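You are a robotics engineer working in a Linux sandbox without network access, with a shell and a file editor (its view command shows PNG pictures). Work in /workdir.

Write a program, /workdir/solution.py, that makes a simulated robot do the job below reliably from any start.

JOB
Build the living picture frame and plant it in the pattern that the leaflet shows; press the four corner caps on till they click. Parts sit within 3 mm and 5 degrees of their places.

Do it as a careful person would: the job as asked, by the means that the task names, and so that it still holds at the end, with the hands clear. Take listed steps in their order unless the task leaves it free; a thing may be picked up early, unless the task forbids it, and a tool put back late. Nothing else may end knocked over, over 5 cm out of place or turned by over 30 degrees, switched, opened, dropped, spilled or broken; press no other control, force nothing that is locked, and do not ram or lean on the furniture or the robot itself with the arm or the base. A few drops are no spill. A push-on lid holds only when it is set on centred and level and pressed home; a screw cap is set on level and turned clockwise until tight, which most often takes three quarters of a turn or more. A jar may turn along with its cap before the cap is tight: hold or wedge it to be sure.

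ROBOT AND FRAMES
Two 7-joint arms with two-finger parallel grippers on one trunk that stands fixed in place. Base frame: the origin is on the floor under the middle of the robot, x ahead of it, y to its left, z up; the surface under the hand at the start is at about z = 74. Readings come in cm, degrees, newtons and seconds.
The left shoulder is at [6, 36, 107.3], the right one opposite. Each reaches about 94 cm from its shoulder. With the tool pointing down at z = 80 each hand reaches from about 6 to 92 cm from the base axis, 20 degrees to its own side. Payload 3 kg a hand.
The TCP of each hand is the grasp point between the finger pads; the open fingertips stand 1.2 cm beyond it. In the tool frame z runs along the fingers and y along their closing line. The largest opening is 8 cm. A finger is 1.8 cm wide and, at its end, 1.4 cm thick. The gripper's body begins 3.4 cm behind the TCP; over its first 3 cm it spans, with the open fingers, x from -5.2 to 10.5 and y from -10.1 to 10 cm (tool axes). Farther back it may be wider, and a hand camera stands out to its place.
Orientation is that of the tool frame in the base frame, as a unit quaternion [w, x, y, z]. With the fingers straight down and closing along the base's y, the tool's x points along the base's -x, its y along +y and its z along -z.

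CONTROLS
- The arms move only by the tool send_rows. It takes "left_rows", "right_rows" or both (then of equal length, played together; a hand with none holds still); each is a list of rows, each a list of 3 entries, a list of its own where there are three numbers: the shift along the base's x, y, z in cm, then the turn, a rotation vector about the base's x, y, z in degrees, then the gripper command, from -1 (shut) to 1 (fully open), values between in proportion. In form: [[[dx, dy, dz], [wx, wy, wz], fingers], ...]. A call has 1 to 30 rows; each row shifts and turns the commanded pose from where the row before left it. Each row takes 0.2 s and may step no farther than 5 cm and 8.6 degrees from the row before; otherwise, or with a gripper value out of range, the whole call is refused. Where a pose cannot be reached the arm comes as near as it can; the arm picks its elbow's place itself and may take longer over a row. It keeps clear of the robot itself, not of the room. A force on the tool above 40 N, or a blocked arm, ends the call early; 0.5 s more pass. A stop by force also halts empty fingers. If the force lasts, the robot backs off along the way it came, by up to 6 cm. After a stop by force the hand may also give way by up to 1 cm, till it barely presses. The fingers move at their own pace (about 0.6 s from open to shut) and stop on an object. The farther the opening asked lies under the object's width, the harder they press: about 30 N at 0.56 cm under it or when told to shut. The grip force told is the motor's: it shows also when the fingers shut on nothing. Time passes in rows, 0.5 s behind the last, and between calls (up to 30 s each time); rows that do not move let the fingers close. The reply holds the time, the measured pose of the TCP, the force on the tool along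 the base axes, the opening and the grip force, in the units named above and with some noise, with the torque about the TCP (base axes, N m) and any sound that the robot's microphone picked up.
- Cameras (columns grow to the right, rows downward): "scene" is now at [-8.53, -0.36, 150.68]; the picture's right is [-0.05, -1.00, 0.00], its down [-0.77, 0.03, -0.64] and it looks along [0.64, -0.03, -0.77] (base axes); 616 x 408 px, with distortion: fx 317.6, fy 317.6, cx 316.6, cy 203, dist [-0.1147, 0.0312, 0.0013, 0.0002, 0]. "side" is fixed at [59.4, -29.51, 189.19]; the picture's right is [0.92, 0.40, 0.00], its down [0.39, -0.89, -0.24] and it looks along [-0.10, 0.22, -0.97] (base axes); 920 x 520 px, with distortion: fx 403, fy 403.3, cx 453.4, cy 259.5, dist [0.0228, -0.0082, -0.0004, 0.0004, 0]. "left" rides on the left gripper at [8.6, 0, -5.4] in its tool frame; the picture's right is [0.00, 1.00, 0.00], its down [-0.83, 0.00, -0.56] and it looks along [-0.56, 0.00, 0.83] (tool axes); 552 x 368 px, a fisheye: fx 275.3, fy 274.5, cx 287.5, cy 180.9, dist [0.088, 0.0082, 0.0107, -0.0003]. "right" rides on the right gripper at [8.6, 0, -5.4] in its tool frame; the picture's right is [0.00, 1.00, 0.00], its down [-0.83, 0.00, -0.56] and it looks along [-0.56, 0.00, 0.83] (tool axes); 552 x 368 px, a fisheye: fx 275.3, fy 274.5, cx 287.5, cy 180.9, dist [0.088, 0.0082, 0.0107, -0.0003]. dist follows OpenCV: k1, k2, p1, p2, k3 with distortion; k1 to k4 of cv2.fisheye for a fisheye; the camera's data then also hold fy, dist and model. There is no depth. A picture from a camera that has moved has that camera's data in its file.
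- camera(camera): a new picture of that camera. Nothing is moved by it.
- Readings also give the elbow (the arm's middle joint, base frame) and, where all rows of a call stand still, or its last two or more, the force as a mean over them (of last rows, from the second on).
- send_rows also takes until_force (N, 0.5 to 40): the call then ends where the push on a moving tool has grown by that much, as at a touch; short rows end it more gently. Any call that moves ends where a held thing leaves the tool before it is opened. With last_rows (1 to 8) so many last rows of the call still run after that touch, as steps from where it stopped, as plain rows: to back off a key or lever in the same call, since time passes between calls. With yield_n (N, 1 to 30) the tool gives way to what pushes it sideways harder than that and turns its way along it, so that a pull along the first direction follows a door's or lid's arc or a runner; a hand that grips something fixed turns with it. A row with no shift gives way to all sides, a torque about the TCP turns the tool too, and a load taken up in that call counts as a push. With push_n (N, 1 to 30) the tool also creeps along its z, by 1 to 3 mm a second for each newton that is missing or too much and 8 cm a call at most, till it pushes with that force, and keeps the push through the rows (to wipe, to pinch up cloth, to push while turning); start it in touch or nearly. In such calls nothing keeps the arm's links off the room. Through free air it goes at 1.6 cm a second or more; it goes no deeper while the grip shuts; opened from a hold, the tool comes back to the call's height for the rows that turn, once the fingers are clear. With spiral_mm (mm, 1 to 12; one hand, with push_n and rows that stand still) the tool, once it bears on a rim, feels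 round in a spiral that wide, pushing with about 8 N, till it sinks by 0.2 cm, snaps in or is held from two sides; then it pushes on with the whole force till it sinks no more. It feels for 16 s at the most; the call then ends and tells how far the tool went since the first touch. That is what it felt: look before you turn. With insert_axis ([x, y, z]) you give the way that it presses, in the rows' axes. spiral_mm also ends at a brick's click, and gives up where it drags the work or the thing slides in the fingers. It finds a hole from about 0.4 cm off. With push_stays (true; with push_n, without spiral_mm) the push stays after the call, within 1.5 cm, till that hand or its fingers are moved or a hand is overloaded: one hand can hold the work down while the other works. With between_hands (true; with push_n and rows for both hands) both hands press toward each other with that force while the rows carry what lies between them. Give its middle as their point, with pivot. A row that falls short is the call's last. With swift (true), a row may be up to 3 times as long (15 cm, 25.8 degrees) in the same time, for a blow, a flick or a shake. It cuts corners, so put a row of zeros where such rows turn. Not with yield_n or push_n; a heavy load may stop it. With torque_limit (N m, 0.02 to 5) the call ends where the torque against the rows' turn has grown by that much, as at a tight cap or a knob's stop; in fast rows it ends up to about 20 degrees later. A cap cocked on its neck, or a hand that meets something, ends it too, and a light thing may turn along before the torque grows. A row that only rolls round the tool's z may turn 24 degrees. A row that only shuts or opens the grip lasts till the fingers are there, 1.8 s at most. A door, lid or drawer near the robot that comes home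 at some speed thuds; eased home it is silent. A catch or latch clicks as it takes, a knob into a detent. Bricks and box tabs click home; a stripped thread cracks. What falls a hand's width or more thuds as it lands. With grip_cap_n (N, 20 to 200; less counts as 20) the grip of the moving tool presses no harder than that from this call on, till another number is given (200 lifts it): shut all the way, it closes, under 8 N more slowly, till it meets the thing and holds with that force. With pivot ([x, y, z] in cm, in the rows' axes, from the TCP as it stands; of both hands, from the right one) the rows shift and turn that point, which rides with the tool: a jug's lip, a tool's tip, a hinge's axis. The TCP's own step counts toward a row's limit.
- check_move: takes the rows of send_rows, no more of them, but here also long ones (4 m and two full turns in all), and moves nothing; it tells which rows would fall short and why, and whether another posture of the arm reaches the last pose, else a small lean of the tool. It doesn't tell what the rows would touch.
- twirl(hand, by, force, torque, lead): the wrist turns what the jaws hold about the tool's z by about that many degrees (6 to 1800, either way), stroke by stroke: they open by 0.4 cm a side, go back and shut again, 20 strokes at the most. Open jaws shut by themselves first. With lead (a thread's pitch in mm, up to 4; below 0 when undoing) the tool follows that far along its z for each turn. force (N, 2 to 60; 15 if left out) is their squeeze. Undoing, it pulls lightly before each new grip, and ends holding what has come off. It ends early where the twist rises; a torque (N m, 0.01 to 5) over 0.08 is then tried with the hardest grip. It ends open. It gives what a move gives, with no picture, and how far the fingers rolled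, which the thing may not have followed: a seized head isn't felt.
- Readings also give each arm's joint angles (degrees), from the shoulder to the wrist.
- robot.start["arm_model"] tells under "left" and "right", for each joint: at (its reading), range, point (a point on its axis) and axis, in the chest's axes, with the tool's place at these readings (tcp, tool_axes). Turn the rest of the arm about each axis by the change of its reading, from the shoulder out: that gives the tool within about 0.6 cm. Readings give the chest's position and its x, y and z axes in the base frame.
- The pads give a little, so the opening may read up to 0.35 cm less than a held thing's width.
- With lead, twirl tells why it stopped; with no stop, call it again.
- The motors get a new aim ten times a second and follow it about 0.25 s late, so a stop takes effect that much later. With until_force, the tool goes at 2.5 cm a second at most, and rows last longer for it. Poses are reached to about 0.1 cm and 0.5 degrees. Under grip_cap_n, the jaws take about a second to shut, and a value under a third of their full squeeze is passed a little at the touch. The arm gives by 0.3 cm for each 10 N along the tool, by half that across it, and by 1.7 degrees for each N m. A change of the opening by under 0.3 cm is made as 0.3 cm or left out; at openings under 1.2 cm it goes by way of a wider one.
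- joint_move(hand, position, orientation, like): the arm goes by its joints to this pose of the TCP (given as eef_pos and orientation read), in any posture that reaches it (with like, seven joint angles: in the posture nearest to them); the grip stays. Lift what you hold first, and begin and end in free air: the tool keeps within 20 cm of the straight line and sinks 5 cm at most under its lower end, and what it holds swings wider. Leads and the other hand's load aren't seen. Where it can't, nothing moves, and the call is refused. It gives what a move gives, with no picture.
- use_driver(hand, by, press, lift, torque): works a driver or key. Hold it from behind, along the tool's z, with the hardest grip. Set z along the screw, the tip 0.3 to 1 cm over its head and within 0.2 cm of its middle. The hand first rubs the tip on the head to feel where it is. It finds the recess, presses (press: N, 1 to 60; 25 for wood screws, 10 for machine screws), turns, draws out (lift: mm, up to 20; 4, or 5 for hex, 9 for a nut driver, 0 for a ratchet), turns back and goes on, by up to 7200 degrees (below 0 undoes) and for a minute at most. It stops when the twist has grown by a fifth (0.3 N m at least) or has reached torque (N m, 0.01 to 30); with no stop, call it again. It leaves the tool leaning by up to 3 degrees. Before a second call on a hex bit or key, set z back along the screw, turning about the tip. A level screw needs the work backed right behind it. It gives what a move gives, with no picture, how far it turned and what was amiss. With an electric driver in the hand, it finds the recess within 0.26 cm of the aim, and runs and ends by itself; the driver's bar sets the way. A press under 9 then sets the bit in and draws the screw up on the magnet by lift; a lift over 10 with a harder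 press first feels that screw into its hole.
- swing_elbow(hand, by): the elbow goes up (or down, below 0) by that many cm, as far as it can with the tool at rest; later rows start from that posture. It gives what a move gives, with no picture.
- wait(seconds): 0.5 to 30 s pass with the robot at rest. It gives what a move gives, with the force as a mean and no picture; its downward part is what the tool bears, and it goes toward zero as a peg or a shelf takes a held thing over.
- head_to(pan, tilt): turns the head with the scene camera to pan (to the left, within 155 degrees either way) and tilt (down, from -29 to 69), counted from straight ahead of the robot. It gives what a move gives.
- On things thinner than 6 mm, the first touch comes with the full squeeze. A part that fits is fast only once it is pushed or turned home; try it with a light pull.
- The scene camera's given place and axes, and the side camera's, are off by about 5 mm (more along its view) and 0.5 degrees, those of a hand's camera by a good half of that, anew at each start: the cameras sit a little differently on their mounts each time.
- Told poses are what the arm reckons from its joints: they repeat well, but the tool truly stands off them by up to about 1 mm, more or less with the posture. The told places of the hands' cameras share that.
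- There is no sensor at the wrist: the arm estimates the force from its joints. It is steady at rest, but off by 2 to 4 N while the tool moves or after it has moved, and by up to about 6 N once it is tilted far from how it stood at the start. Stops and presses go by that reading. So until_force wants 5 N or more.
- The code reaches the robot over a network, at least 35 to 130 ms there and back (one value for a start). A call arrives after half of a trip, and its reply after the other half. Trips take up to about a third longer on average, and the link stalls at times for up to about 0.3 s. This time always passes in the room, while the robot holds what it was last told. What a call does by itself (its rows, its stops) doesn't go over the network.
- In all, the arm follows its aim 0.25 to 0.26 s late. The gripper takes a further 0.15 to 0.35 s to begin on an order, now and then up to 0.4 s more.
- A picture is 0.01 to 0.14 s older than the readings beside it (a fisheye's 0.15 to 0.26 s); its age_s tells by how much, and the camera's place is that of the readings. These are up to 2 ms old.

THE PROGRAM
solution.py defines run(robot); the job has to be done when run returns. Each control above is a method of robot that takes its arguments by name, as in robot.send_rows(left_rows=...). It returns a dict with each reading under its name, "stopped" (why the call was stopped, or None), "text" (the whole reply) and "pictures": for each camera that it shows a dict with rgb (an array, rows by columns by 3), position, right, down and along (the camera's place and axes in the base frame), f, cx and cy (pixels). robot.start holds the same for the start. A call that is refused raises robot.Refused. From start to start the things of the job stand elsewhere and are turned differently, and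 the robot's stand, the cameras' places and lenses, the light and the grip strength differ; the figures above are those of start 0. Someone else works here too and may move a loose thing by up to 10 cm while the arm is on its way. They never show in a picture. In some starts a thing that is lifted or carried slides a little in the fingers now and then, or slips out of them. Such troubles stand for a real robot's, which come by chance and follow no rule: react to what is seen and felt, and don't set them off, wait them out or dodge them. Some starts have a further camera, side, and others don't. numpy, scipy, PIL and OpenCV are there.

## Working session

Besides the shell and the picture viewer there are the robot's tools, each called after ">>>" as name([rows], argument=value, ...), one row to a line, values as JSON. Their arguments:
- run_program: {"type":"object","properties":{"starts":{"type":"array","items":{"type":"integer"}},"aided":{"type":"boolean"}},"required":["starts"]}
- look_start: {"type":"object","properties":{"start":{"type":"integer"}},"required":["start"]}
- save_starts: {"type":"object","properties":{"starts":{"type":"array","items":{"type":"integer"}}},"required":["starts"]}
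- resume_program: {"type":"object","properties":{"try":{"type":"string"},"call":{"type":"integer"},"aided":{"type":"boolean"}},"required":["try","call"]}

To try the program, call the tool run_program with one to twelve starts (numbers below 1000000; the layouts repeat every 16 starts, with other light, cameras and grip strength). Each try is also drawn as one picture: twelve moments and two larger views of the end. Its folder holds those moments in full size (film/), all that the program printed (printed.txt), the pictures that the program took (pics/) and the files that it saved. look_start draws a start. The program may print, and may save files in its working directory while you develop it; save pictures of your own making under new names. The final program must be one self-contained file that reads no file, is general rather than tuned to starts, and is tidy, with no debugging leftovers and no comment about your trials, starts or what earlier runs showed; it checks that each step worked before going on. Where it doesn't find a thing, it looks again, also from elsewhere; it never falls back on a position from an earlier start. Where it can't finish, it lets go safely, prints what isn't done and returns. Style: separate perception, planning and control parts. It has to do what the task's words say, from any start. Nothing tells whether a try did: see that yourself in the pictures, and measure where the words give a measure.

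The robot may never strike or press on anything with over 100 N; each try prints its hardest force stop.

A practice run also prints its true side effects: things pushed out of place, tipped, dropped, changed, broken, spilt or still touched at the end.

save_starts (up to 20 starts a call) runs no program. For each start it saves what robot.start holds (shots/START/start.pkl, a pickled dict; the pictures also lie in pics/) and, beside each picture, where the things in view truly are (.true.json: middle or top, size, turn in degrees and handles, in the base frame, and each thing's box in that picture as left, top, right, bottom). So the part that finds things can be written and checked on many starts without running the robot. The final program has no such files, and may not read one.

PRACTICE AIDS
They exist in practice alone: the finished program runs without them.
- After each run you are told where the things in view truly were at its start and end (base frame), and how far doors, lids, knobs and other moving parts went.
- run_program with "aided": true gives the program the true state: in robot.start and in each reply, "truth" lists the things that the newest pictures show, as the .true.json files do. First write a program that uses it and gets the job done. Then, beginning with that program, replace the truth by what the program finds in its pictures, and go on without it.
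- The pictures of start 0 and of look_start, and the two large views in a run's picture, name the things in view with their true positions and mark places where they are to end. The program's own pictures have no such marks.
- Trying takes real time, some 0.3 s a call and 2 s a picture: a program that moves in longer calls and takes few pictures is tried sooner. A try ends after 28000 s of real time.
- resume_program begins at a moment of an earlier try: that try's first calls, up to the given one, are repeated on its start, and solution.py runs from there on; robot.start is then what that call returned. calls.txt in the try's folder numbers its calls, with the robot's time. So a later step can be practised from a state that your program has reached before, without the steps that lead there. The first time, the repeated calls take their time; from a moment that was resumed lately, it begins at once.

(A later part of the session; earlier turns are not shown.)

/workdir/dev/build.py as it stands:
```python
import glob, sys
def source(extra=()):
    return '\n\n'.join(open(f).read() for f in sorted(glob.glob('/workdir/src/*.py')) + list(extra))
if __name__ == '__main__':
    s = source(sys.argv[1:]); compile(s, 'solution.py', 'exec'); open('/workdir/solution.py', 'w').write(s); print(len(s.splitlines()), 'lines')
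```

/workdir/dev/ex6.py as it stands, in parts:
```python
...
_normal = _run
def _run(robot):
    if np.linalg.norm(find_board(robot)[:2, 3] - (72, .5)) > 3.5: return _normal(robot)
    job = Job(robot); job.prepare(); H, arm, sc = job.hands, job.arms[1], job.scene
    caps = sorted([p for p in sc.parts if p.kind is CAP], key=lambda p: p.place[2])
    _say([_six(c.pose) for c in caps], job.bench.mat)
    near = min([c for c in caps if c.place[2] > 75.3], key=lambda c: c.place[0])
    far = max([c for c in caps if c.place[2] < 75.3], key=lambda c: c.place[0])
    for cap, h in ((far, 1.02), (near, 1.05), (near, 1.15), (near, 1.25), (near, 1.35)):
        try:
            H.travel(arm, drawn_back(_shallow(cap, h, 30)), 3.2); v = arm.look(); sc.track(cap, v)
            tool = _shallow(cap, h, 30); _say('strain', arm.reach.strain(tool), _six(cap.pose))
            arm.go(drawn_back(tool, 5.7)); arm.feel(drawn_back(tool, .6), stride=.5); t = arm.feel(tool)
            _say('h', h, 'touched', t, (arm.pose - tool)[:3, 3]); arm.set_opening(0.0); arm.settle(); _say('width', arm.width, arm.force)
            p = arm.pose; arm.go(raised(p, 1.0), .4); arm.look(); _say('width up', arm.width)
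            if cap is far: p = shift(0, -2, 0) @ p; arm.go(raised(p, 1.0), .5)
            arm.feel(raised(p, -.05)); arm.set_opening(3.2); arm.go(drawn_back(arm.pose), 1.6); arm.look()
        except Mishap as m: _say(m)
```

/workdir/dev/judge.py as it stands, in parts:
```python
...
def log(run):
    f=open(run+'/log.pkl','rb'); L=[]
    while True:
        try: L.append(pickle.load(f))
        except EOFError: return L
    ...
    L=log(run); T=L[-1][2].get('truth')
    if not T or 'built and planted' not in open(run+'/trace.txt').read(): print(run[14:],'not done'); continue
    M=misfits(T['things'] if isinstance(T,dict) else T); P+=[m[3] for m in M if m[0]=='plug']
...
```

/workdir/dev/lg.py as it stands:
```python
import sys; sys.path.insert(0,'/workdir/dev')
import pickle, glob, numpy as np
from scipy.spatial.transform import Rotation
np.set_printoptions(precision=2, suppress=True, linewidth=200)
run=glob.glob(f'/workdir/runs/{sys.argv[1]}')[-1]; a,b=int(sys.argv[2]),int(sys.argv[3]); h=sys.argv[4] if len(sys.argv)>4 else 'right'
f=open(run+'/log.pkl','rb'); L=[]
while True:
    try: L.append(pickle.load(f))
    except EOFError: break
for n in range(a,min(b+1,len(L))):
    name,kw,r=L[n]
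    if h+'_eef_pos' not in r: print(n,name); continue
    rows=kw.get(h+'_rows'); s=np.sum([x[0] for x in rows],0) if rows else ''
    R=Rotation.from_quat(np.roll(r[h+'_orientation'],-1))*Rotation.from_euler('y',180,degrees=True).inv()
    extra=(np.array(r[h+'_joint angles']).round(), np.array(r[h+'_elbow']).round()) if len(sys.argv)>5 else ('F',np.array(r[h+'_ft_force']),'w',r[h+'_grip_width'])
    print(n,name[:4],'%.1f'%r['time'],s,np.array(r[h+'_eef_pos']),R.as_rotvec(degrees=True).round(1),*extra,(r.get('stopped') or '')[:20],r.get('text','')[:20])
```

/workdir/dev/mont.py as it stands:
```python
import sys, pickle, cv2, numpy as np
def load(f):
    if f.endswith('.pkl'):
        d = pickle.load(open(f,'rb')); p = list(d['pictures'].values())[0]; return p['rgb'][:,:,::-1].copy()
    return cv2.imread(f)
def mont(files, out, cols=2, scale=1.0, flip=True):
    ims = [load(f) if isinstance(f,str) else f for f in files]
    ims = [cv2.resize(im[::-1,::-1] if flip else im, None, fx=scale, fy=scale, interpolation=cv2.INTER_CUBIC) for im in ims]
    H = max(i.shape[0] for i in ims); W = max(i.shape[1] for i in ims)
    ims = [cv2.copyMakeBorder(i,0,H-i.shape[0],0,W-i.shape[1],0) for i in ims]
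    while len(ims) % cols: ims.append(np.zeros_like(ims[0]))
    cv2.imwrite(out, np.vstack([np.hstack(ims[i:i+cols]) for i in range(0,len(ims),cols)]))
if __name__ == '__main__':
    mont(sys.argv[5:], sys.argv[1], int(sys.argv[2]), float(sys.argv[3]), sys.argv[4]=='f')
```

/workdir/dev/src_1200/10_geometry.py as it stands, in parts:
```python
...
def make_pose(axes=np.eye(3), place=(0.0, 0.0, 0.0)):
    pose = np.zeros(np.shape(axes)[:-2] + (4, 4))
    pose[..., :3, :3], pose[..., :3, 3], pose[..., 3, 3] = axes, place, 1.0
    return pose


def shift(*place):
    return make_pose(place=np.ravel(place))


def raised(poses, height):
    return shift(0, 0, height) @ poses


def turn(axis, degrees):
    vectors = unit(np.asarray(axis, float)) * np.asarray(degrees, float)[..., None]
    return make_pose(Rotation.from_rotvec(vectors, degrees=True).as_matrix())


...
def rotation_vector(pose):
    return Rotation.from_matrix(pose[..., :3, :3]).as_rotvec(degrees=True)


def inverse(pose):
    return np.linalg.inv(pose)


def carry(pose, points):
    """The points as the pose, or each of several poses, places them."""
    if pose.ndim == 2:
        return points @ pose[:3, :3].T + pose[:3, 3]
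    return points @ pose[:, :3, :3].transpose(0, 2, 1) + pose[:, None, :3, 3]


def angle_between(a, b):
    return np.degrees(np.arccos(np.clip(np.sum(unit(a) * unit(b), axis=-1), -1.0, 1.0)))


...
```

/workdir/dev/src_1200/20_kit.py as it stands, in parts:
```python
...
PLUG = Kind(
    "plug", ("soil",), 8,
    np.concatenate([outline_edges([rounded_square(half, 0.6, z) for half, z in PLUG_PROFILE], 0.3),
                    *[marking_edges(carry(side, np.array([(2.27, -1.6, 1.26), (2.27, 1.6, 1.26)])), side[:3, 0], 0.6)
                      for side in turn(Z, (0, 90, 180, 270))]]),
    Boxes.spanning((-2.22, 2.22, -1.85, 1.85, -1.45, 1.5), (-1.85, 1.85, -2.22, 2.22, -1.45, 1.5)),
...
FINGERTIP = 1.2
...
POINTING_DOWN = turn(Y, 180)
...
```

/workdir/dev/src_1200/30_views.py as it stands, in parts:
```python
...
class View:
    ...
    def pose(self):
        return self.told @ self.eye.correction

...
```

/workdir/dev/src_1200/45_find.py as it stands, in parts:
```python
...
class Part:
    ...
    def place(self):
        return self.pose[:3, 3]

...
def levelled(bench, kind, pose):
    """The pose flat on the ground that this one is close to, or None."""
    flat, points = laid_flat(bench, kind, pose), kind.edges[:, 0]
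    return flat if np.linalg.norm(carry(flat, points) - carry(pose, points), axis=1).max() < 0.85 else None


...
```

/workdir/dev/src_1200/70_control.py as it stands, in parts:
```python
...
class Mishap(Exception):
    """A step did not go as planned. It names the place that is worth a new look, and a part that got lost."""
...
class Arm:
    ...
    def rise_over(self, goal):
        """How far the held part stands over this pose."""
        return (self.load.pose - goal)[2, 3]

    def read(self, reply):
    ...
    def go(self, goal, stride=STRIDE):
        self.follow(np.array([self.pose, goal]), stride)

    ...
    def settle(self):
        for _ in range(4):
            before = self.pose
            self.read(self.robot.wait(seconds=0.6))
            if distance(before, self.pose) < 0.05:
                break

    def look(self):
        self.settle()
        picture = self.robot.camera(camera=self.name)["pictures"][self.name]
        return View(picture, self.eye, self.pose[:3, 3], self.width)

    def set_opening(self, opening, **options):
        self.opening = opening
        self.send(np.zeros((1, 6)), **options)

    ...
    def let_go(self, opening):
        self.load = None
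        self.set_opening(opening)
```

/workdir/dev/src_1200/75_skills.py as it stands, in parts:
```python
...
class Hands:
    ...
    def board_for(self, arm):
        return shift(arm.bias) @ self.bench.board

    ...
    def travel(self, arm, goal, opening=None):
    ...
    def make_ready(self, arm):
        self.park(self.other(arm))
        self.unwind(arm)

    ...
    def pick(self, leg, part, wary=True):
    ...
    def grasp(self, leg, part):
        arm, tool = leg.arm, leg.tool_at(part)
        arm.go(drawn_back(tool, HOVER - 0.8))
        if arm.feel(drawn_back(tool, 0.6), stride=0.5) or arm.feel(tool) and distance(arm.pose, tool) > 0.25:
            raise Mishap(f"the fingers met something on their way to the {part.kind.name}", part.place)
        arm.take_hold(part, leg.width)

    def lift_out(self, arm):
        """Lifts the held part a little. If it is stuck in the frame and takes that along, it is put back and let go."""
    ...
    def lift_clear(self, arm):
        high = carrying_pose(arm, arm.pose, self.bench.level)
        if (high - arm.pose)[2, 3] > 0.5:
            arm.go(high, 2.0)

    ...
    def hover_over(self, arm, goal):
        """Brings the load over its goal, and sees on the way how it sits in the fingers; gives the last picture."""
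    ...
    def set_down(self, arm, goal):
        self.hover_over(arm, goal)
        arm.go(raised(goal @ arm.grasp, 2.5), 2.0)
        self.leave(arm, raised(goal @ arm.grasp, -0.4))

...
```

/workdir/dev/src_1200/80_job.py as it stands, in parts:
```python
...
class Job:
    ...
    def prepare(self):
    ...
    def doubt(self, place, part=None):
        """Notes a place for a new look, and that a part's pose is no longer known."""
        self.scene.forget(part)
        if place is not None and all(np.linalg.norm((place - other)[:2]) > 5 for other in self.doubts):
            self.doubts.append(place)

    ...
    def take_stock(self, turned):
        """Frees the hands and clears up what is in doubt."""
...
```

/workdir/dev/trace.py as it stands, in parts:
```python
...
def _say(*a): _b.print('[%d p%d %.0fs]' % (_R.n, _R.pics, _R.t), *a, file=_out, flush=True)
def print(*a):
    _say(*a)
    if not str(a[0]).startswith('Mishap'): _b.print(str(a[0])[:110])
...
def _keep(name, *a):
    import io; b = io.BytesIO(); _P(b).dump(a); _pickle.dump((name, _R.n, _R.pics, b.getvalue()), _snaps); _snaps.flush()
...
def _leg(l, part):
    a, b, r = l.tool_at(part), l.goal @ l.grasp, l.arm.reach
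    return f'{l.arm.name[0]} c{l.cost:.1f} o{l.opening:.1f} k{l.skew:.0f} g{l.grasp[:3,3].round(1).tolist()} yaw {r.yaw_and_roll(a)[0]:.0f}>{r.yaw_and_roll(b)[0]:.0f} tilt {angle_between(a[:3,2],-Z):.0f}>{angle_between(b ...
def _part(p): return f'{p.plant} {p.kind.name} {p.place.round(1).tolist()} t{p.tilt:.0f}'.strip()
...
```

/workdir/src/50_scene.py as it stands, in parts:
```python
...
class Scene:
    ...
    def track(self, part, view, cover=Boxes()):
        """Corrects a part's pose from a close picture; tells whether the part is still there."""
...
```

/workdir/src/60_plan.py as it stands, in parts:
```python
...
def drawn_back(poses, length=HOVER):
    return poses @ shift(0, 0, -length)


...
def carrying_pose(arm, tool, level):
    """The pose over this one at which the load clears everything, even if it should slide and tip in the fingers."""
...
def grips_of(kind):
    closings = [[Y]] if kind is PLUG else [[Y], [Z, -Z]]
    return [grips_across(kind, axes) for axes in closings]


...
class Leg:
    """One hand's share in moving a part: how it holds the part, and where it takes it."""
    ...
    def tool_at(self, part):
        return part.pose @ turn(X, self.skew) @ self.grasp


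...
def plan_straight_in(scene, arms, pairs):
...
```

```bash
cd /workdir; sed -n 165,191p src/20_kit.py; python3 - <<'EOF'
import sys; sys.path.insert(0,'dev')
from env import *
g,=grips_of(PLUG)
for t,c in zip(g.tools,g.costs):
    l=np.degrees(np.arctan2(t[0,2],-t[2,2]))
    if abs(l)<35 and t[2,3]>1.2:
        tip=carry(t,np.array([[.9,0,1.2],[-.9,0,1.2]]))
        print('lean %.0f'%l,t[:3,3].round(2),'x',t[:3,0].round(2),'cost %.2f'%c,'axis at ring %.2f'%(t[0,3]+t[0,2]*(1.26-t[2,3])/t[2,2]),'tips',tip[:,[0,2]].round(2).tolist())
EOF
```

```text
BOARD = Kind(
    "base board", ("pale",), 1,
    np.concatenate([outline_edges([rectangle(7.4, 13.2, z) for z in (-BOARD_THICKNESS, 0)], 0.5),
                    marking_edges(rectangle(0.45, 11.2, 0), Z, 0.7)]),
    Boxes.spanning((-7.4, 7.4, -13.2, 13.2, -BOARD_THICKNESS, 0)), (), 0.0,
    crown=Boxes.spanning(*[(x - 0.3, x + 0.3, y - 0.3, y + 0.3, 0, PIN_HEIGHT) for x, y in PINS]))

# The hand in the tool's frame.
FINGERTIP = 1.2
CAMERA_MOUNT = make_pose(np.array([(0, 1, 0), (-0.8274, 0, -0.5616), (-0.5616, 0, 0.8274)]).T, (8.6, 0, -5.4))
POINTING_DOWN = turn(Y, 180)
PALM = Boxes.spanning((-2.3, 2.3, -10.2, 10.2, -7.0, -3.4), (-3.2, 3.2, -10.4, 10.4, -11.5, -6.5),
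                      (-5.2, -2.0, -1.9, 1.9, -8.1, -4.2))
CAMERA_BODY = Boxes.spanning((7.3, 11.3, -1.7, 1.7, -8.4, -4.6), (3.0, 8.0, -1.0, 1.0, -10.0, -6.3))
WRIST = Boxes.spanning((-6.5, 6.5, -8.5, 8.5, -15.0, -10.5), (-5.5, 5.5, -5.5, 5.5, -29.0, -15.0))


def fingers(opening):
    inner = opening / 2
    one = Boxes.spanning((-0.9, 0.9, inner, inner + 1.45, -0.8, FINGERTIP),
                         (-1.05, 1.05, inner + 1.0, inner + 2.65, -3.5, -2.3))
    one += Boxes([shift(0, inner + 1.56, -0.72) @ turn(X, 19.4)], [(0.95, 0.5, 1.85)])
    return one + one.moved(turn(Z, 180))


def hand_boxes(opening):
    return fingers(opening) + PALM + CAMERA_BODY + WRIST
lean 30 [-0.62 -0.    1.99] x [-0.87  0.   -0.5 ] cost 1.00 axis at ring -0.21 tips [[-0.8, 0.5], [0.75, 1.4]]
lean 30 [-1.02  0.    1.76] x [-0.87  0.   -0.5 ] cost 0.51 axis at ring -0.73 tips [[-1.2, 0.27], [0.36, 1.17]]
lean 30 [-1.41  0.    1.53] x [-0.87  0.   -0.5 ] cost 0.82 axis at ring -1.25 tips [[-1.59, 0.04], [-0.03, 0.94]]
lean 30 [-1.8   0.    1.31] x [-0.87  0.   -0.5 ] cost 1.96 axis at ring -1.77 tips [[-1.98, -0.18], [-0.42, 0.72]]
lean 20 [ 0.2  -0.    2.09] x [-0.94  0.   -0.34] cost 2.13 axis at ring 0.50 tips [[-0.23, 0.66], [1.46, 1.27]]
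lean 20 [-0.22 -0.    1.94] x [-0.94  0.   -0.34] cost 0.95 axis at ring 0.02 tips [[-0.66, 0.5], [1.03, 1.12]]
lean 20 [-0.65  0.    1.78] x [-0.94  0.   -0.34] cost 0.51 axis at ring -0.46 tips [[-1.08, 0.35], [0.61, 0.96]]
lean 20 [-1.07  0.    1.63] x [-0.94  0.   -0.34] cost 0.78 axis at ring -0.94 tips [[-1.51, 0.19], [0.18, 0.81]]
lean 20 [-1.5   0.    1.47] x [-0.94  0.   -0.34] cost 1.91 axis at ring -1.42 tips [[-1.93, 0.04], [-0.24, 0.65]]
lean 10 [ 0.57 -0.    1.95] x [-0.98  0.   -0.17] cost 2.03 axis at ring 0.70 tips [[-0.1, 0.61], [1.67, 0.93]]
lean 10 [ 0.13 -0.    1.87] x [-0.98  0.   -0.17] cost 0.90 axis at ring 0.24 tips [[-0.55, 0.54], [1.22, 0.85]]
lean 10 [-0.32  0.    1.8 ] x [-0.98  0.   -0.17] cost 0.51 axis at ring -0.22 tips [[-0.99, 0.46], [0.78, 0.77]]
lean 10 [-0.76  0.    1.72] x [-0.98  0.   -0.17] cost 0.82 axis at ring -0.68 tips [[-1.44, 0.38], [0.33, 0.69]]
lean 10 [-1.21  0.    1.64] x [-0.98  0.   -0.17] cost 1.90 axis at ring -1.14 tips [[-1.88, 0.3], [-0.11, 0.61]]
lean 0 [ 0.9 -0.   1.8] x [-1.  0. -0.] cost 2.00 axis at ring 0.90 tips [[0.0, 0.6], [1.8, 0.6]]
lean 0 [ 0.45 -0.    1.8 ] x [-1.  0. -0.] cost 0.92 axis at ring 0.45 tips [[-0.45, 0.6], [1.35, 0.6]]
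lean 0 [-0.   0.   1.8] x [-1.  0. -0.] cost 0.56 axis at ring -0.00 tips [[-0.9, 0.6], [0.9, 0.6]]
lean 0 [-0.45  0.    1.8 ] x [-1.  0. -0.] cost 0.92 axis at ring -0.45 tips [[-1.35, 0.6], [0.45, 0.6]]
lean 0 [-0.9  0.   1.8] x [-1.  0. -0.] cost 1.93 axis at ring -0.90 tips [[-1.8, 0.6], [-0.0, 0.6]]
lean -10 [ 1.21 -0.    1.64] x [-0.98  0.    0.17] cost 1.90 axis at ring 1.14 tips [[0.11, 0.61], [1.88, 0.3]]
lean -10 [ 0.76 -0.    1.72] x [-0.98  0.    0.17] cost 0.82 axis at ring 0.68 tips [[-0.33, 0.69], [1.44, 0.38]]
lean -10 [0.32 0.   1.8 ] x [-0.98  0.    0.17] cost 0.51 axis at ring 0.22 tips [[-0.78, 0.77], [0.99, 0.46]]
lean -10 [-0.13  0.    1.87] x [-0.98  0.    0.17] cost 0.90 axis at ring -0.24 tips [[-1.22, 0.85], [0.55, 0.54]]
lean -10 [-0.57  0.    1.95] x [-0.98  0.    0.17] cost 2.03 axis at ring -0.70 tips [[-1.67, 0.93], [0.1, 0.61]]
lean -20 [ 1.5  -0.    1.47] x [-0.94  0.    0.34] cost 1.91 axis at ring 1.42 tips [[0.24, 0.65], [1.93, 0.04]]
lean -20 [ 1.07 -0.    1.63] x [-0.94  0.    0.34] cost 0.78 axis at ring 0.94 tips [[-0.18, 0.81], [1.51, 0.19]]
lean -20 [0.65 0.   1.78] x [-0.94  0.    0.34] cost 0.51 axis at ring 0.46 tips [[-0.61, 0.96], [1.08, 0.35]]
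lean -20 [0.22 0.   1.94] x [-0.94  0.    0.34] cost 0.95 axis at ring -0.02 tips [[-1.03, 1.12], [0.66, 0.5]]
lean -20 [-0.2   0.    2.09] x [-0.94  0.    0.34] cost 2.13 axis at ring -0.50 tips [[-1.46, 1.27], [0.23, 0.66]]
lean -30 [ 1.8  -0.    1.31] x [-0.87  0.    0.5 ] cost 1.96 axis at ring 1.77 tips [[0.42, 0.72], [1.98, -0.18]]
lean -30 [ 1.41 -0.    1.53] x [-0.87  0.    0.5 ] cost 0.82 axis at ring 1.25 tips [[0.03, 0.94], [1.59, 0.04]]
lean -30 [1.02 0.   1.76] x [-0.87  0.    0.5 ] cost 0.51 axis at ring 0.73 tips [[-0.36, 1.17], [1.2, 0.27]]
lean -30 [0.62 0.   1.99] x [-0.87  0.    0.5 ] cost 1.00 axis at ring 0.21 tips [[-0.75, 1.4], [0.8, 0.5]]
```

```bash
cd /workdir; cat > dev/ex7.py <<'EOF'
def _grip(lean, ring, depth=0.9):
    R = (turn(Y, -lean) @ POINTING_DOWN)[:3, :3]
    tip_z = 1.5 - depth + 0.5 * 0.9 * abs(np.sin(np.radians(lean)))
    tip = np.array([ring + R[0, 2] * (tip_z - 1.26) / R[2, 2], 0, tip_z])
    return make_pose(R, tip - FINGERTIP * R[:, 2])
def _run(robot):
    job = Job(robot); job.prepare(); hands, scene, arm = job.hands, job.scene, job.arms[0]
    hands.make_ready(arm)
    part = min((p for p in scene.parts if p.kind is PLUG), key=lambda p: np.linalg.norm(p.place - job.bench.board[:3, 3] - (-10.5, 22, 0)))
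    trials = [(0, 0, .3), (20, -.46, .3), (20, 0, .3), (30, -.73, .3), (30, -.1, .3), (0, -.45, .3), (20, -.46, 1.0), (10, -.22, .3), (0, 0, 1.0)] * 4
    for lean, ring, extra in trials:
        try:
            twin = min(PLUG.twins, key=lambda t: angle_between((part.pose @ t)[:3, 0], -Y))
            part.pose = part.pose @ twin
            leg = Leg(arm, _grip(lean, ring), 4.54, 6.7, None, 0)
            hands.pick(leg, part, False)
            goal = hands.board_for(arm) @ shift(-3.6, 2, 1.5 + 2.5) @ turn(Z, -90)
            hands.hover_over(arm, goal)
            for h in (2.5, 1.5): arm.go(raised(goal @ arm.grasp, h), 0.5)
            arm.go(raised(arm.pose, -arm.rise_over(goal)), 0.3)
            arm.settle(); before = part.pose.copy(); w = arm.held_width
            arm.let_go(w + 0.05 + extra); arm.settle()
            part.pose = raised(before, -2.5); part.pose = levelled(job.bench, PLUG, part.pose)
            arm.go(raised(arm.pose, 3), 1.6)
            ok = scene.track(part, arm.look())
            d = inverse(goal)[:3, :3] @ (part.pose - before)[:3, 3]
            print('T lean %d ring %.2f open %.1f: %s ahead %.2f left %.2f yaw %.1f' % (lean, ring, extra, ok, d[0], d[1], rotation_vector(part.pose @ inverse(before))[2]))
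            arm.set_opening(6.7); arm.go(raised(arm.pose, 2))
        except Mishap as m:
            print('Mishap', m); job.doubt(m.place, m.lost); job.take_stock(0)
            part = min((p for p in scene.parts if p.kind is PLUG), key=lambda p: np.linalg.norm(p.place - job.bench.board[:3, 3]))
EOF
sed -i 's/^def _run(robot):/def _run(robot):/' dev/ex7.py; python3 dev/build.py dev/trace.py dev/ex7.py; python3 - <<'EOF'
import sys; sys.path.insert(0,'/workdir/dev')
from env import *
exec(open('/workdir/dev/ex7.py').read())
print(_grip(20,-.46), _grip(0,0))
EOF
grep -n "def levelled" -A16 src/*.py
```

```text
2546 lines
[[-0.94  0.    0.34 -0.69]
 [ 0.    1.    0.    0.  ]
 [-0.34  0.   -0.94  1.88]
 [ 0.    0.    0.    1.  ]] [[-1.   0.   0.  -0. ]
 [ 0.   1.   0.   0. ]
 [-0.   0.  -1.   1.8]
 [ 0.   0.   0.   1. ]]
src/45_find.py:52:def levelled(bench, kind, pose):
src/45_find.py-53-    """The pose flat on the ground that this one is close to, or None."""
src/45_find.py-54-    flat, points = laid_flat(bench, kind, pose), kind.edges[:, 0]
src/45_find.py-55-    return flat if np.linalg.norm(carry(flat, points) - carry(pose, points), axis=1).max() < 0.85 else None
src/45_find.py-56-
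src/45_find.py-57-
src/45_find.py-58-class Hull:
src/45_find.py-59-    """A block of space, carved by several views down to where parts may be."""
src/45_find.py-60-
src/45_find.py-61-    def __init__(self, bench, views, low, high):
src/45_find.py-62-        self.bench, self.views, self.low = bench, views, np.r_[low, bench.level - 2.4]
src/45_find.py-63-        self.shape = np.ceil(np.r_[np.subtract(high, low), 10.5] / VOXEL).astype(int)
src/45_find.py-64-        self.points = (np.indices(self.shape).reshape(3, -1).T * VOXEL + self.low).astype(np.float32)
src/45_find.py-65-        self.above = self.points[:, 2] > bench.ground(self.points) - VOXEL / 2
src/45_find.py-66-        blocks = np.array_split(self.points, 16)
src/45_find.py-67-        self.lookups = [np.concatenate([self.pixels_of(view, block) for block in blocks]) for view in views]
src/45_find.py-68-        self.seen = sum((lookup >= 0).astype(np.float32) for lookup in self.lookups)
```

>>> run_program(starts=[48,55], aided=true)

```text
start 48: the program ran to its end; ended at 1180 s after 876 calls; force stops 0; side effects: none; picture: runs/030_start48/film.png
truly, at the start (base frame, cm): long frame side middle [55.0, -24.0, 76.9], turned 0.0 degrees; short frame side middle [75.6, -44.7, 76.9], turned 178.0 degrees; long frame side middle [55.0, -29.5, 76.9], turned 0.0 degrees; short frame side middle [61.5, -40.2, 76.9], turned 0.0 degrees; long divider middle [41.5, -4.5, 76.8], turned -90.0 degrees; short divider middle [44.5, -36.0, 76.6], turned 0.0 degrees; short divider middle [44.5, -40.5, 76.6], turned 0.0 degrees; short divider middle [44.5, -45.0, 76.6], turned 0.0 degrees; purple echeveria plug middle [56.4, 15.6, 77.8], turned 93.0 degrees; blue echeveria plug middle [41.2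, 38.5, 77.8], turned 105.0 degrees; golden sedum plug middle [65.8, 14.0, 77.9], turned 136.0 degrees; houseleek plug middle [46.5, 17.4, 77.8], turned -90.0 degrees; houseleek plug middle [48.9, 36.6, 77.8], turned 134.0 degrees; golden sedum plug middle [46.5, 26.2, 77.9], turned -90.0 degrees; blue echeveria plug middle [67.9, 25.2, 77.8], turned -173.0 degrees; purple echeveria plug middle [70.2, 35.8, 77.8], turned 38.0 degrees
truly, at the end (base frame, cm): long frame side middle [55.0, -24.0, 76.9], turned 0.0 degrees; short frame side middle [75.6, -44.7, 76.9], turned 178.0 degrees; long frame side middle [55.0, -29.5, 76.9], turned 0.0 degrees; short frame side middle [61.5, -40.2, 76.9], turned 0.0 degrees; long divider middle [41.5, -4.5, 76.8], turned -90.0 degrees; short divider middle [44.5, -36.0, 76.6], turned 0.0 degrees; short divider middle [44.5, -40.5, 76.6], turned 0.0 degrees; short divider middle [44.5, -45.0, 76.6], turned 0.0 degrees; purple echeveria plug middle [53.5, -2.5, 79.0], turned 90.0 degrees; blue echeveria plug middle [41.2, 38.5, 77.8], turned 105.0 degrees; golden sedum plug middle [65.8, 14.0, 77.9], turned 136.0 degrees; houseleek plug middle [75.1, 22.5, 77.8], turned -45.0 degrees; houseleek plug middle [48.9, 36.6, 77.8], turned 134.0 degrees; golden sedum plug middle [46.5, 26.2, 77.9], turned -90.0 degrees; blue echeveria plug middle [67.9, 25.2, 77.8], turned -173.0 degrees; purple echeveria plug middle [70.2, 35.8, 77.8], turned 38.0 degrees
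T lean 0 ring 0.00 open 0.3: True ahead -0.02 left 0.02 yaw -0.7
T lean 20 ring -0.46 open 0.3: True ahead 0.19 left -0.15 yaw -0.5
T lean 20 ring 0.00 open 0.3: True ahead -0.00 left 0.04 yaw -0.2
T lean 30 ring -0.73 open 0.3: True ahead 0.01 left -0.01 yaw -1.2
T lean 30 ring -0.10 open 0.3: True ahead 0.28 left 0.01 yaw -1.2
T lean 30 ring -0.73 open 0.3: True ahead 0.05 left 0.04 yaw 0.2
T lean 0 ring -0.45 open 0.3: True ahead -0.02 left 0.04 yaw 0.2
T lean 20 ring -0.46 open 1.0: True ahead -0.05 left 0.03 yaw 0.0
T lean 10 ring -0.22 open 0.3: True ahead -0.01 left 0.01 yaw 0.1
T lean 0 ring 0.00 open 1.0: True ahead -0.01 left 0.02 yaw 0.5
T lean 0 ring 0.00 open 0.3: True ahead -0.03 left -0.06 yaw -0.1
T lean 20 ring -0.46 open 0.3: True ahead -0.05 left 0.02 yaw -0.5
T lean 20 ring 0.00 open 0.3: True ahead -0.03 left 0.01 yaw -0.2
T lean 30 ring -0.73 open 0.3: True ahead 0.06 left 0.04 yaw -0.2
T lean 30 ring -0.10 open 0.3: True ahead 0.33 left 0.10 yaw -2.0
T lean 0 ring -0.45 open 0.3: True ahead 0.02 left 0.06 yaw -0.3
T lean 20 ring -0.46 open 1.0: True ahead 0.25 left 0.11 yaw -0.7
T lean 10 ring -0.22 open 0.3: True ahead -0.02 left 0.00 yaw 0.3
T lean 0 ring 0.00 open 1.0: True ahead 0.04 left 0.10 yaw 0.6
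T lean 0 ring 0.00 open 0.3: True ahead 0.01 left -0.01 yaw 0.3
T lean 20 ring -0.46 open 0.3: True ahead 0.01 left 0.01 yaw 0.2
T lean 20 ring 0.00 open 0.3: True ahead -0.04 left 0.03 yaw 0.0
T lean 30 ring -0.73 open 0.3: True ahead 0.00 left 0.02 yaw -0.4
T lean 30 ring -0.10 open 0.3: True ahead -0.09 left -0.06 yaw -0.7
T lean 0 ring -0.45 open 0.3: True ahead 0.00 left 0.01 yaw -0.3
T lean 20 ring -0.46 open 1.0: True ahead -0.01 left 0.03 yaw -0.0
T lean 10 ring -0.22 open 0.3: True ahead -0.01 left 0.01 yaw 0.2
T lean 0 ring 0.00 open 1.0: True ahead -0.01 left 0.02 yaw -0.2

start 55: the program ran to its end; ended at 276 s after 182 calls; force stops 0; side effects: none; picture: runs/030_start55/film.png
truly, at the start (base frame, cm): long frame side middle [65.0, -29.0, 76.9], turned 0.0 degrees; short frame side middle [71.5, -40.0, 76.9], turned 0.0 degrees; long frame side middle [65.0, -34.5, 76.9], turned 0.0 degrees; short frame side middle [71.5, -45.2, 76.9], turned 0.0 degrees; long divider middle [51.5, -9.5, 76.8], turned -90.0 degrees; short divider middle [54.5, -41.0, 76.6], turned 0.0 degrees; short divider middle [54.5, -45.5, 76.6], turned 0.0 degrees; short divider middle [54.5, -50.0, 76.6], turned 0.0 degrees; purple echeveria plug middle [78.0, 34.0, 77.8], turned -4.0 degrees; blue echeveria plug middle [50.4, 31.7, 77.8], turned -173.0 degrees; golden sedum plug middle [82.1, 24.8, 77.9], turned 81.0 degrees; houseleek plug middle [67.5, 10.3, 77.8], turned 102.0 degrees; houseleek plug middle [69.9, 29.9, 77.8], turned -5.0 degrees; golden sedum plug middle [56.5, 21.2, 77.9], turned -90.0 degrees; blue echeveria plug middle [59.1, 33.2, 77.8], turned -142.0 degrees; purple echeveria plug middle [75.8, 11.2, 77.8], turned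 47.0 degrees
truly, at the end (base frame, cm): long frame side middle [65.0, -29.0, 76.9], turned 0.0 degrees; short frame side middle [71.5, -40.0, 76.9], turned 0.0 degrees; long frame side middle [65.0, -34.5, 76.9], turned 0.0 degrees; short frame side middle [71.5, -45.2, 76.9], turned 0.0 degrees; long divider middle [51.5, -9.5, 76.8], turned -90.0 degrees; short divider middle [54.5, -41.0, 76.6], turned 0.0 degrees; short divider middle [54.5, -45.5, 76.6], turned 0.0 degrees; short divider middle [54.5, -50.0, 76.6], turned 0.0 degrees; purple echeveria plug middle [78.0, 34.0, 77.8], turned -4.0 degrees; blue echeveria plug middle [50.4, 31.7, 77.8], turned -173.0 degrees; golden sedum plug middle [82.1, 24.8, 77.9], turned 81.0 degrees; houseleek plug middle [67.5, 10.3, 77.8], turned 102.0 degrees; houseleek plug middle [69.9, 29.9, 77.8], turned -5.0 degrees; golden sedum plug middle [62.3, -8.6, 78.4], turned -96.0 degrees; blue echeveria plug middle [59.1, 33.2, 77.8], turned -142.0 degrees; purple echeveria plug middle [75.8, 11.2, 77.8], turned 47.0 degrees
T lean 0 ring 0.00 open 0.3: True ahead -0.03 left 0.02 yaw -0.2
T lean 20 ring -0.46 open 0.3: True ahead -0.00 left -0.00 yaw -0.5
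T lean 20 ring 0.00 open 0.3: True ahead 0.01 left -0.12 yaw -0.4
```

```bash
cd /workdir; cat > dev/x1.py <<'EOF'
import sys,re; sys.path.insert(0,'/workdir/dev')
from judge import *
run='runs/'+sys.argv[1]; L=log(run); cams=[r for n,k,r in L if n=='camera']; tr=open(run+'/trace.txt').read().splitlines()
held=None
for l in tr:
    if '  held' in l: held=l
    m=re.match(r'\[(\d+) p(\d+) .*?\] T (.*)',l)
    if m:
        p=int(m[2]); out=[]
        for q in (p-1,p):
            t=min([t for t in cams[q-1]['truth'] if 'plug' in t['name']],key=lambda t:np.linalg.norm(np.array(t['centre'][:2])-eval(sys.argv[2])))
            out.append((t['centre'],t['tilt']))
        print(m[1],m[3],'|',out,re.sub(' +',' ',held.split('held')[1])[:42])
    if 'Mishap' in l or 'Trace' in l or 'Error' in l: print(l[:150])
EOF
python3 dev/x1.py 030_start48 53.4,-2.5; tail -22 runs/030_start55/trace.txt | cut -c1-170
```

```text
102 lean 0 ring 0.00 open 0.3: True ahead -0.02 left 0.02 yaw -0.7 | [([53.5, -2.5, 87.3], 0), ([53.4, -2.4, 79.0], 0)]  [ 0.01 -0. 0.02 0. 0.18 0.01] sup 0.83
127 lean 20 ring -0.46 open 0.3: True ahead 0.19 left -0.15 yaw -0.5 | [([53.5, -2.4, 87.5], 1), ([53.2, -2.7, 79.0], 0)]  [-0.02 -0. 0.02 0.06 0.8 -0.04] sup 0.81
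151 lean 20 ring 0.00 open 0.3: True ahead -0.00 left 0.04 yaw -0.2 | [([53.4, -2.6, 87.6], 0), ([53.4, -2.5, 79.0], 0)]  [-0.03 0. 0.05 -0.06 -0.06 0.05] sup 0.81
177 lean 30 ring -0.73 open 0.3: True ahead 0.01 left -0.01 yaw -1.2 | [([53.5, -2.5, 87.7], 0), ([53.4, -2.6, 79.0], 0)]  [ 0.03 0. 0.07 0.12 -0.61 -0.08] sup 0.76
202 lean 30 ring -0.10 open 0.3: True ahead 0.28 left 0.01 yaw -1.2 | [([53.4, -2.6, 87.6], 0), ([53.5, -2.8, 79.0], 0)]  [ 0.03 -0. 0.06 -0.4 1.58 0.23] sup 0.74
[214 p37 312s] Mishap the plug slipped out of the fingers
[228 p41 333s] Mishap there is no free way for the left hand
[237 p42 353s] Mishap the fingers did not close on the plug
[254 p46 377s] Mishap there is no free way for the left hand
[254 p46 377s] Mishap there is no free way for the left hand
[254 p46 377s] Mishap there is no free way for the left hand
[254 p46 377s] Mishap there is no free way for the left hand
280 lean 30 ring -0.73 open 0.3: True ahead 0.05 left 0.04 yaw 0.2 | [([53.6, -2.4, 87.7], 1), ([53.4, -2.5, 79.0], 0)]  [-0. -0. 0.03 0.03 0.52 0.01] sup 0.72
[300 p51 442s] Mishap the left arm did not get through: it fell short
350 lean 0 ring -0.45 open 0.3: True ahead -0.02 left 0.04 yaw 0.2 | [([53.5, -2.6, 87.5], 0), ([53.5, -2.5, 79.0], 0)]  [-0.05 0. 0.02 -0.1 -0.08 0. ] sup 0.87
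375 lean 20 ring -0.46 open 1.0: True ahead -0.05 left 0.03 yaw 0.0 | [([53.5, -2.5, 87.6], 1), ([53.4, -2.5, 79.0], 0)]  [-0.01 0. 0.04 -0.13 0.03 0.04] sup 0.77
400 lean 10 ring -0.22 open 0.3: True ahead -0.01 left 0.01 yaw 0.1 | [([53.4, -2.5, 87.3], 0), ([53.4, -2.4, 79.0], 0)]  [ 0.01 -0. 0. -0.04 -0.16 0. ] sup 0.81
424 lean 0 ring 0.00 open 1.0: True ahead -0.01 left 0.02 yaw 0.5 | [([53.4, -2.5, 87.3], 1), ([53.4, -2.5, 79.0], 0)]  [-0.03 -0. 0.02 0.03 -0.14 -0.05] sup 0.8
448 lean 0 ring 0.00 open 0.3: True ahead -0.03 left -0.06 yaw -0.1 | [([53.4, -2.5, 87.4], 0), ([53.4, -2.5, 79.0], 0)]  [-0.04 -0. -0. -0.08 0.05 0.03] sup 0.87
474 lean 20 ring -0.46 open 0.3: True ahead -0.05 left 0.02 yaw -0.5 | [([53.5, -2.5, 87.6], 0), ([53.4, -2.5, 79.0], 0)]  [-0.03 0. 0.04 -0.07 -0.04 0.05] sup 0.80
500 lean 20 ring 0.00 open 0.3: True ahead -0.03 left 0.01 yaw -0.2 | [([53.5, -2.5, 87.7], 0), ([53.4, -2.5, 79.0], 0)]  [-0.03 0. 0.04 -0.04 -0.14 -0.01] sup 0.8
526 lean 30 ring -0.73 open 0.3: True ahead 0.06 left 0.04 yaw -0.2 | [([53.5, -2.6, 87.8], 0), ([53.4, -2.5, 79.0], 0)]  [ 0.03 0. 0.07 0.03 -0.15 -0.02] sup 0.82
553 lean 30 ring -0.10 open 0.3: True ahead 0.33 left 0.10 yaw -2.0 | [([53.5, -2.6, 87.7], 1), ([53.5, -2.9, 79.0], 0)]  [ 0.02 -0. 0.05 -0.44 1.5 0.21] sup 0.81
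579 lean 0 ring -0.45 open 0.3: True ahead 0.02 left 0.06 yaw -0.3 | [([53.5, -2.4, 87.5], 0), ([53.5, -2.5, 79.0], 0)]  [ 0.01 -0.01 0.01 -0.11 -0.03 0.03] sup 0
603 lean 20 ring -0.46 open 1.0: True ahead 0.25 left 0.11 yaw -0.7 | [([53.5, -2.5, 87.7], 0), ([53.6, -2.7, 79.0], 0)]  [-0.04 0. 0.01 -0.03 0.72 -0.02] sup 0.80
627 lean 10 ring -0.22 open 0.3: True ahead -0.02 left 0.00 yaw 0.3 | [([53.5, -2.5, 87.4], 0), ([53.4, -2.5, 79.0], 0)]  [-0. -0. 0.02 -0.02 -0. -0.01] sup 0.81
651 lean 0 ring 0.00 open 1.0: True ahead 0.04 left 0.10 yaw 0.6 | [([53.5, -2.5, 87.3], 1), ([53.5, -2.6, 79.0], 0)]  [-0.05 -0. -0. -0.1 0.05 0.04] sup 0.88
676 lean 0 ring 0.00 open 0.3: True ahead 0.01 left -0.01 yaw 0.3 | [([53.5, -2.6, 87.3], 0), ([53.5, -2.4, 79.0], 0)]  [-0. -0. 0.02 -0.04 0.09 -0.04] sup 0.85
701 lean 20 ring -0.46 open 0.3: True ahead 0.01 left 0.01 yaw 0.2 | [([53.5, -2.4, 87.6], 0), ([53.5, -2.5, 79.0], 0)]  [-0.05 -0. 0.04 -0.03 0.74 -0.05] sup 0.8
725 lean 20 ring 0.00 open 0.3: True ahead -0.04 left 0.03 yaw 0.0 | [([53.5, -2.6, 87.6], 0), ([53.5, -2.4, 79.0], 0)]  [-0.08 0. 0.07 -0.05 -0.23 0.05] sup 0.79
750 lean 30 ring -0.73 open 0.3: True ahead 0.00 left 0.02 yaw -0.4 | [([53.4, -2.6, 87.8], 0), ([53.4, -2.6, 79.0], 0)]  [-0.05 -0. 0.04 -0.02 0.4 0.03] sup 0.78
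776 lean 30 ring -0.10 open 0.3: True ahead -0.09 left -0.06 yaw -0.7 | [([53.5, -2.6, 87.7], 0), ([53.4, -2.5, 79.0], 0)]  [ 0.05 -0.01 0.1 -0.33 -1.48 0.18] sup 0.
800 lean 0 ring -0.45 open 0.3: True ahead 0.00 left 0.01 yaw -0.3 | [([53.4, -2.6, 87.5], 0), ([53.4, -2.5, 79.0], 0)]  [-0.06 -0. -0. -0.08 0.1 0.05] sup 0.87
825 lean 20 ring -0.46 open 1.0: True ahead -0.01 left 0.03 yaw -0.0 | [([53.5, -2.5, 87.6], 1), ([53.4, -2.5, 79.0], 0)]  [-0.06 0.01 0.04 -0.09 0.06 0.05] sup 0.7
849 lean 10 ring -0.22 open 0.3: True ahead -0.01 left 0.01 yaw 0.2 | [([53.5, -2.5, 87.4], 0), ([53.4, -2.4, 79.0], 0)]  [-0.01 -0. 0.01 -0.05 -0.26 0.02] sup 0.7
873 lean 0 ring 0.00 open 1.0: True ahead -0.01 left 0.02 yaw -0.2 | [([53.5, -2.5, 87.4], 0), ([53.5, -2.5, 79.0], 0)]  [-0.03 0. 0.01 -0.11 0.11 0.07] sup 0.87
[181 p35 271s] Mishap there is no free way for the left hand
[181 p35 271s] Mishap there is no free way for the left hand
[181 p35 271s] Mishap there is no free way for the left hand
[181 p35 271s] Mishap there is no free way for the left hand
[181 p35 271s] Mishap there is no free way for the left hand
[181 p35 271s] Mishap there is no free way for the left hand
[181 p35 271s] Mishap there is no free way for the left hand
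[181 p35 271s] Mishap there is no free way for the left hand
[181 p35 271s] Mishap there is no free way for the left hand
[181 p35 271s] Mishap there is no free way for the left hand
[181 p35 271s] Mishap there is no free way for the left hand
[181 p35 271s] Mishap there is no free way for the left hand
[181 p35 271s] Mishap there is no free way for the left hand
[181 p35 271s] Mishap there is no free way for the left hand
[181 p35 271s] Mishap there is no free way for the left hand
[181 p35 271s] Mishap there is no free way for the left hand
[181 p35 271s] Mishap there is no free way for the left hand
[181 p35 271s] Mishap there is no free way for the left hand
[181 p35 271s] Mishap there is no free way for the left hand
[181 p35 271s] Mishap there is no free way for the left hand
[181 p35 271s] Mishap there is no free way for the left hand
[182 p36 271s] END cpu 32 MB 277
```

```bash
cd /workdir; grep -n -B12 -m1 "no free way" runs/030_start55/trace.txt | cut -c1-200; python3 dev/lg.py 030_start55 160 181 left; grep -n -A14 -m1 "slipped" runs/030_start48/trace.txt | cut -c1-200
```

```text
22-[137 p28 211s]   hold 4.51
23-[142 p29 216s]   held [-0.05 -0.    0.04  0.1   0.45 -0.06] sup 0.84
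24-[151 p30 228s]   track True [ 0.01 -0.12  0.   -0.01 -0.06 -0.42] sup 0.89
25-[151 p30 228s] T lean 20 ring 0.00 open 0.3: True ahead 0.01 left -0.12 yaw -0.4
26-[157 p31 234s]   track True [-0.   -0.01  0.03 -0.02  0.02 -0.24] sup 0.96
27-[162 p31 242s]   hold 4.54
28-[164 p31 245s] !! [] stopped in row 6 (left hand): the held thing left the tool; the commanded pose is now the measured one
29-[164 p31 245s] Mishap the plug slipped out of the fingers
30-[166 p31 247s]   elbow left 27.4 20.2
31-[181 p35 271s]   board [0. 0. 0.] 0.98 [-0.  0. -0.]
32-[181 p35 271s]   among 1.6s [ 0.01 -0.01 -0.03]
33-[181 p35 271s] search 1.3s dropped [] new ['gold plug [62.4, -7.1, 78.4] t90'] missing [] MB 277
34:[181 p35 271s] Mishap there is no free way for the left hand
160 send 239.1 [ 0.01 -0.22 -0.47] [63.3  -6.34 79.48] [-23.6 -23.4 -88.4] F [ 1.  -0.7  3.6] w 6.72  
161 send 241.0 [0. 0. 0.] [63.32 -6.34 79.54] [-23.8 -23.  -88.3] F [ 1.2 -0.9  3.6] w 4.54  
162 wait 242.2  [63.32 -6.34 79.54] [-23.8 -23.  -88.3] F [ 1.1 -1.   3.6] w 4.54  
163 send 243.7 [0.  0.  1.8] [63.28 -6.37 81.31] [-23.9 -23.  -88.3] F [ 0.  -2.6 -0.2] w 4.54  
164 send 245.3 [0.   0.   7.03] [63.27 -6.32 87.74] [-23.7 -23.3 -88.3] F [ 0.7 -1.7  1.4] w 2.75 stopped in row 6 (le 
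165 send 246.3 [0. 0. 0.] [63.28 -6.31 87.75] [-23.8 -23.3 -88.2] F [ 0.4 -0.9  1.2] w 3.65  
166 swin 247.3  [63.27 -6.31 87.75] [-23.8 -23.3 -88.2] F [-0.5 -1.3  0.8] w 3.65  
167 send 250.8 [-13.27  38.86  10.37] [50.   32.58 98.08] [-0.3  0.1  0.2] F [ 1.4 -0.3  0.6] w 3.65  
168 send 254.8  [50.02 32.54 98.09] [-0.2  0.1  0.1] F [1.3 1.  0.8] w 3.65  
169 wait 255.9  [50.04 32.54 98.08] [-0.2  0.2  0.1] F [1.6 0.9 0.5] w 3.65  
170 wait 257.1  [50.04 32.54 98.08] [-0.2  0.2  0.1] F [1.6 0.8 0.5] w 3.65  
171 camera
172 send 260.2  [50.04 32.53 98.08] [-0.2  0.2  0.1] F [ 0.9 -0.3  1.7] w 3.65  
173 wait 261.3  [50.04 32.53 98.08] [-0.2  0.2  0.1] F [ 0.8 -0.3  1.5] w 3.65  
174 wait 262.5  [50.04 32.53 98.08] [-0.2  0.2  0.1] F [0.8 0.1 1.6] w 3.65  
175 camera
176 send 265.5  [50.04 32.51 98.07] [-0.2  0.2  0.1] F [0.7 0.  0.8] w 3.65  
177 wait 266.7  [50.04 32.52 98.07] [-0.2  0.2  0.1] F [0.6 0.2 0.8] w 3.65  
178 camera
179 send 269.7  [50.05 32.53 98.06] [-0.2  0.2  0.1] F [ 0.2 -0.4  1. ] w 3.65  
180 wait 270.8  [50.04 32.53 98.07] [-0.2  0.2  0.1] F [ 0.1 -0.5  1.1] w 3.65  
181 camera
41:[214 p37 312s] Mishap the plug slipped out of the fingers
42-[228 p41 333s]   board [-0.  0. -0.] 0.95 [ 0.  0. -0.]
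43-[228 p41 333s]   among 1.6s [ 0.    0.01 -0.01]
44-[228 p41 333s] search 0.9s dropped [] new ['green plug [53.6, -0.7, 77.7] t0'] missing [] MB 268
45-[228 p41 333s] Mishap there is no free way for the left hand
46-[229 p41 337s]   elbow left 36.3 36.2
47-[232 p42 343s]   track True [-0.02  0.06  0.01  0.   -0.01 -1.1 ] sup 0.84
48-[237 p42 353s] Mishap the fingers did not close on the plug
49-[239 p42 356s]   elbow left 29.8 29.8
50-[240 p42 356s]   elbow left 29.8 29.8
51-[254 p46 377s]   board [-0. -0.  0.] 0.95 [ 0.    0.01 -0.01]
52-[254 p46 377s]   among 1.6s [-0.   -0.02 -0.01]
53-[254 p46 377s] search 0.9s dropped [] new ['green plug [53.6, -0.7, 77.7] t0'] missing [] MB 268
54-[254 p46 377s] Mishap there is no free way for the left hand
55-[254 p46 377s] Mishap there is no free way for the left hand
```

```bash
cd /workdir; cp dev/ex7.py dev/ex8.py; cat > dev/ex7.py <<'EOF'
def _run(robot):
    job = Job(robot); job.prepare(); hands, scene = job.hands, job.scene
    slots = scene.steps[-1]
    def shot(arm, tag):
        v = arm.look(); _keep('shot', scene, arm.load, v, tag); _say('  shot', tag)
    for n in range(20):
        plugs = sorted((p for p in scene.parts if p.kind is PLUG), key=lambda p: p.place[1])
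        part, slot = plugs[n % min(len(plugs), 6)], slots[(n * 3 + n // 8) % 8]
        try:
            plan = plan_straight_in(scene, job.arms, [(slot, part)])
            if not plan: continue
            leg = plan.legs[0]; arm = leg.arm; hands.make_ready(arm)
            _say('PLAN', _part(part), _leg(leg, part))
            hands.travel(arm, drawn_back(leg.tool_at(part)), leg.opening)
            if not scene.track(part, arm.look()): raise Mishap('gone', part.place, part)
            home = part.pose.copy()
            hands.grasp(leg, part); shot(arm, 'ref')
            hands.lift_out(arm); hands.lift_clear(arm); shot(arm, 'lifted')
            hands.travel(arm, carrying_pose(arm, leg.goal @ arm.grasp, job.bench.level)); shot(arm, 'hover')
            arm.go(raised(leg.goal @ arm.grasp, 1.5), 0.5); arm.go(raised(leg.goal @ arm.grasp, 0.5), 0.3); shot(arm, 'low')
            hands.lift_clear(arm); hands.set_down(arm, home)
            part.pose = home
        except Mishap as m:
            print('Mishap', m); job.doubt(m.place, m.lost); job.take_stock(0)
EOF
python3 dev/build.py dev/trace.py dev/ex7.py; sed -n 1,60p src/30_views.py
```

```text
2539 lines
# ======================================================================
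# Perception: pictures
# ======================================================================


# A colour is the log of red over green, of blue over green, and of green, each less that of the mat.
# Per material: its mean, and its spread towards grey, round grey and in brightness.
GREY = np.array([0.23, 0.10])
MATERIALS = {
    "mat": ((0.0, 0.0, 0.0), (0.045, 0.035, 0.5)),
    "table": ((0.275, 0.04, 0.55), (0.04, 0.025, 0.45)),
    "grey": ((0.22, 0.10, -0.3), (0.04, 0.04, 1.0)),
    "red": ((0.66, -0.22, -0.5), (0.08, 0.045, 0.55)),
    "pale": ((0.465, -0.235, 0.15), (0.06, 0.035, 0.45)),
    "soil": ((0.43, -0.11, -0.85), (0.06, 0.045, 0.5)),
    "brass": ((0.40, -0.80, -0.6), (0.25, 0.09, 0.8)),
    "gold": ((0.36, -0.42, 0.05), (0.12, 0.04, 0.35)),
    "green": ((-0.01, -0.19, -0.2), (0.09, 0.04, 0.35)),
    "blue": ((0.15, 0.13, 0.0), (0.06, 0.035, 0.35)),
    "purple": ((0.43, 0.32, -0.35), (0.06, 0.04, 0.4)),
}
PLANTS = ("gold", "green", "blue", "purple")
BACKGROUND = ("mat", "table", "grey")


def colour_of(rgb):
    logs = np.log(rgb + 1.0)
    return np.stack([logs[..., 0] - logs[..., 1], logs[..., 2] - logs[..., 1], logs[..., 1]], axis=-1)


def likelihood(colours, burnt, material):
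    """Where red, or red and green, are burnt out, they may in truth be as bright as the material would have them."""
    mean, spread = MATERIALS[material]
    offsets = colours - np.float32(mean)
    offsets[burnt[..., 0] & (offsets[..., 0] < 0), 0] = 0
    offsets[burnt[..., 1] & (offsets[..., 1] > 0), 1] = 0
    a, b = unit(mean[:2] - GREY)
    sheen = 0.25 * np.linalg.norm(mean[:2] - GREY)  # the brighter a surface looks, the greyer
    axes = np.array([(a, -b, 0), (b, a, 0), (sheen, 0, 1)]) / spread
    squares = np.square(offsets @ axes.astype(np.float32)).sum(-1)
    return (1 + squares / 8) ** -5.5 / np.float32(np.prod(spread))


class Eye:
    """What is known of one camera: how it really sits on its mount, and how it renders the mat's colour."""

    def __init__(self):
        self.correction = np.eye(4)
        self.mat_colour = np.zeros(3)


class View:
    """One picture. For a hand's camera it also keeps the tool's pose and the fingers' opening."""

    def __init__(self, picture, eye, tool_place=None, opening=8.0):
        self.rgb = np.asarray(picture["rgb"])
        self.eye = eye
        self.focal = np.array([picture["f"], picture.get("fy", picture["f"])], float)
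        self.centre = np.array([picture["cx"], picture["cy"]], float)
        self.distortion = np.r_[picture.get("dist", ()), np.zeros(5)][:5]
```

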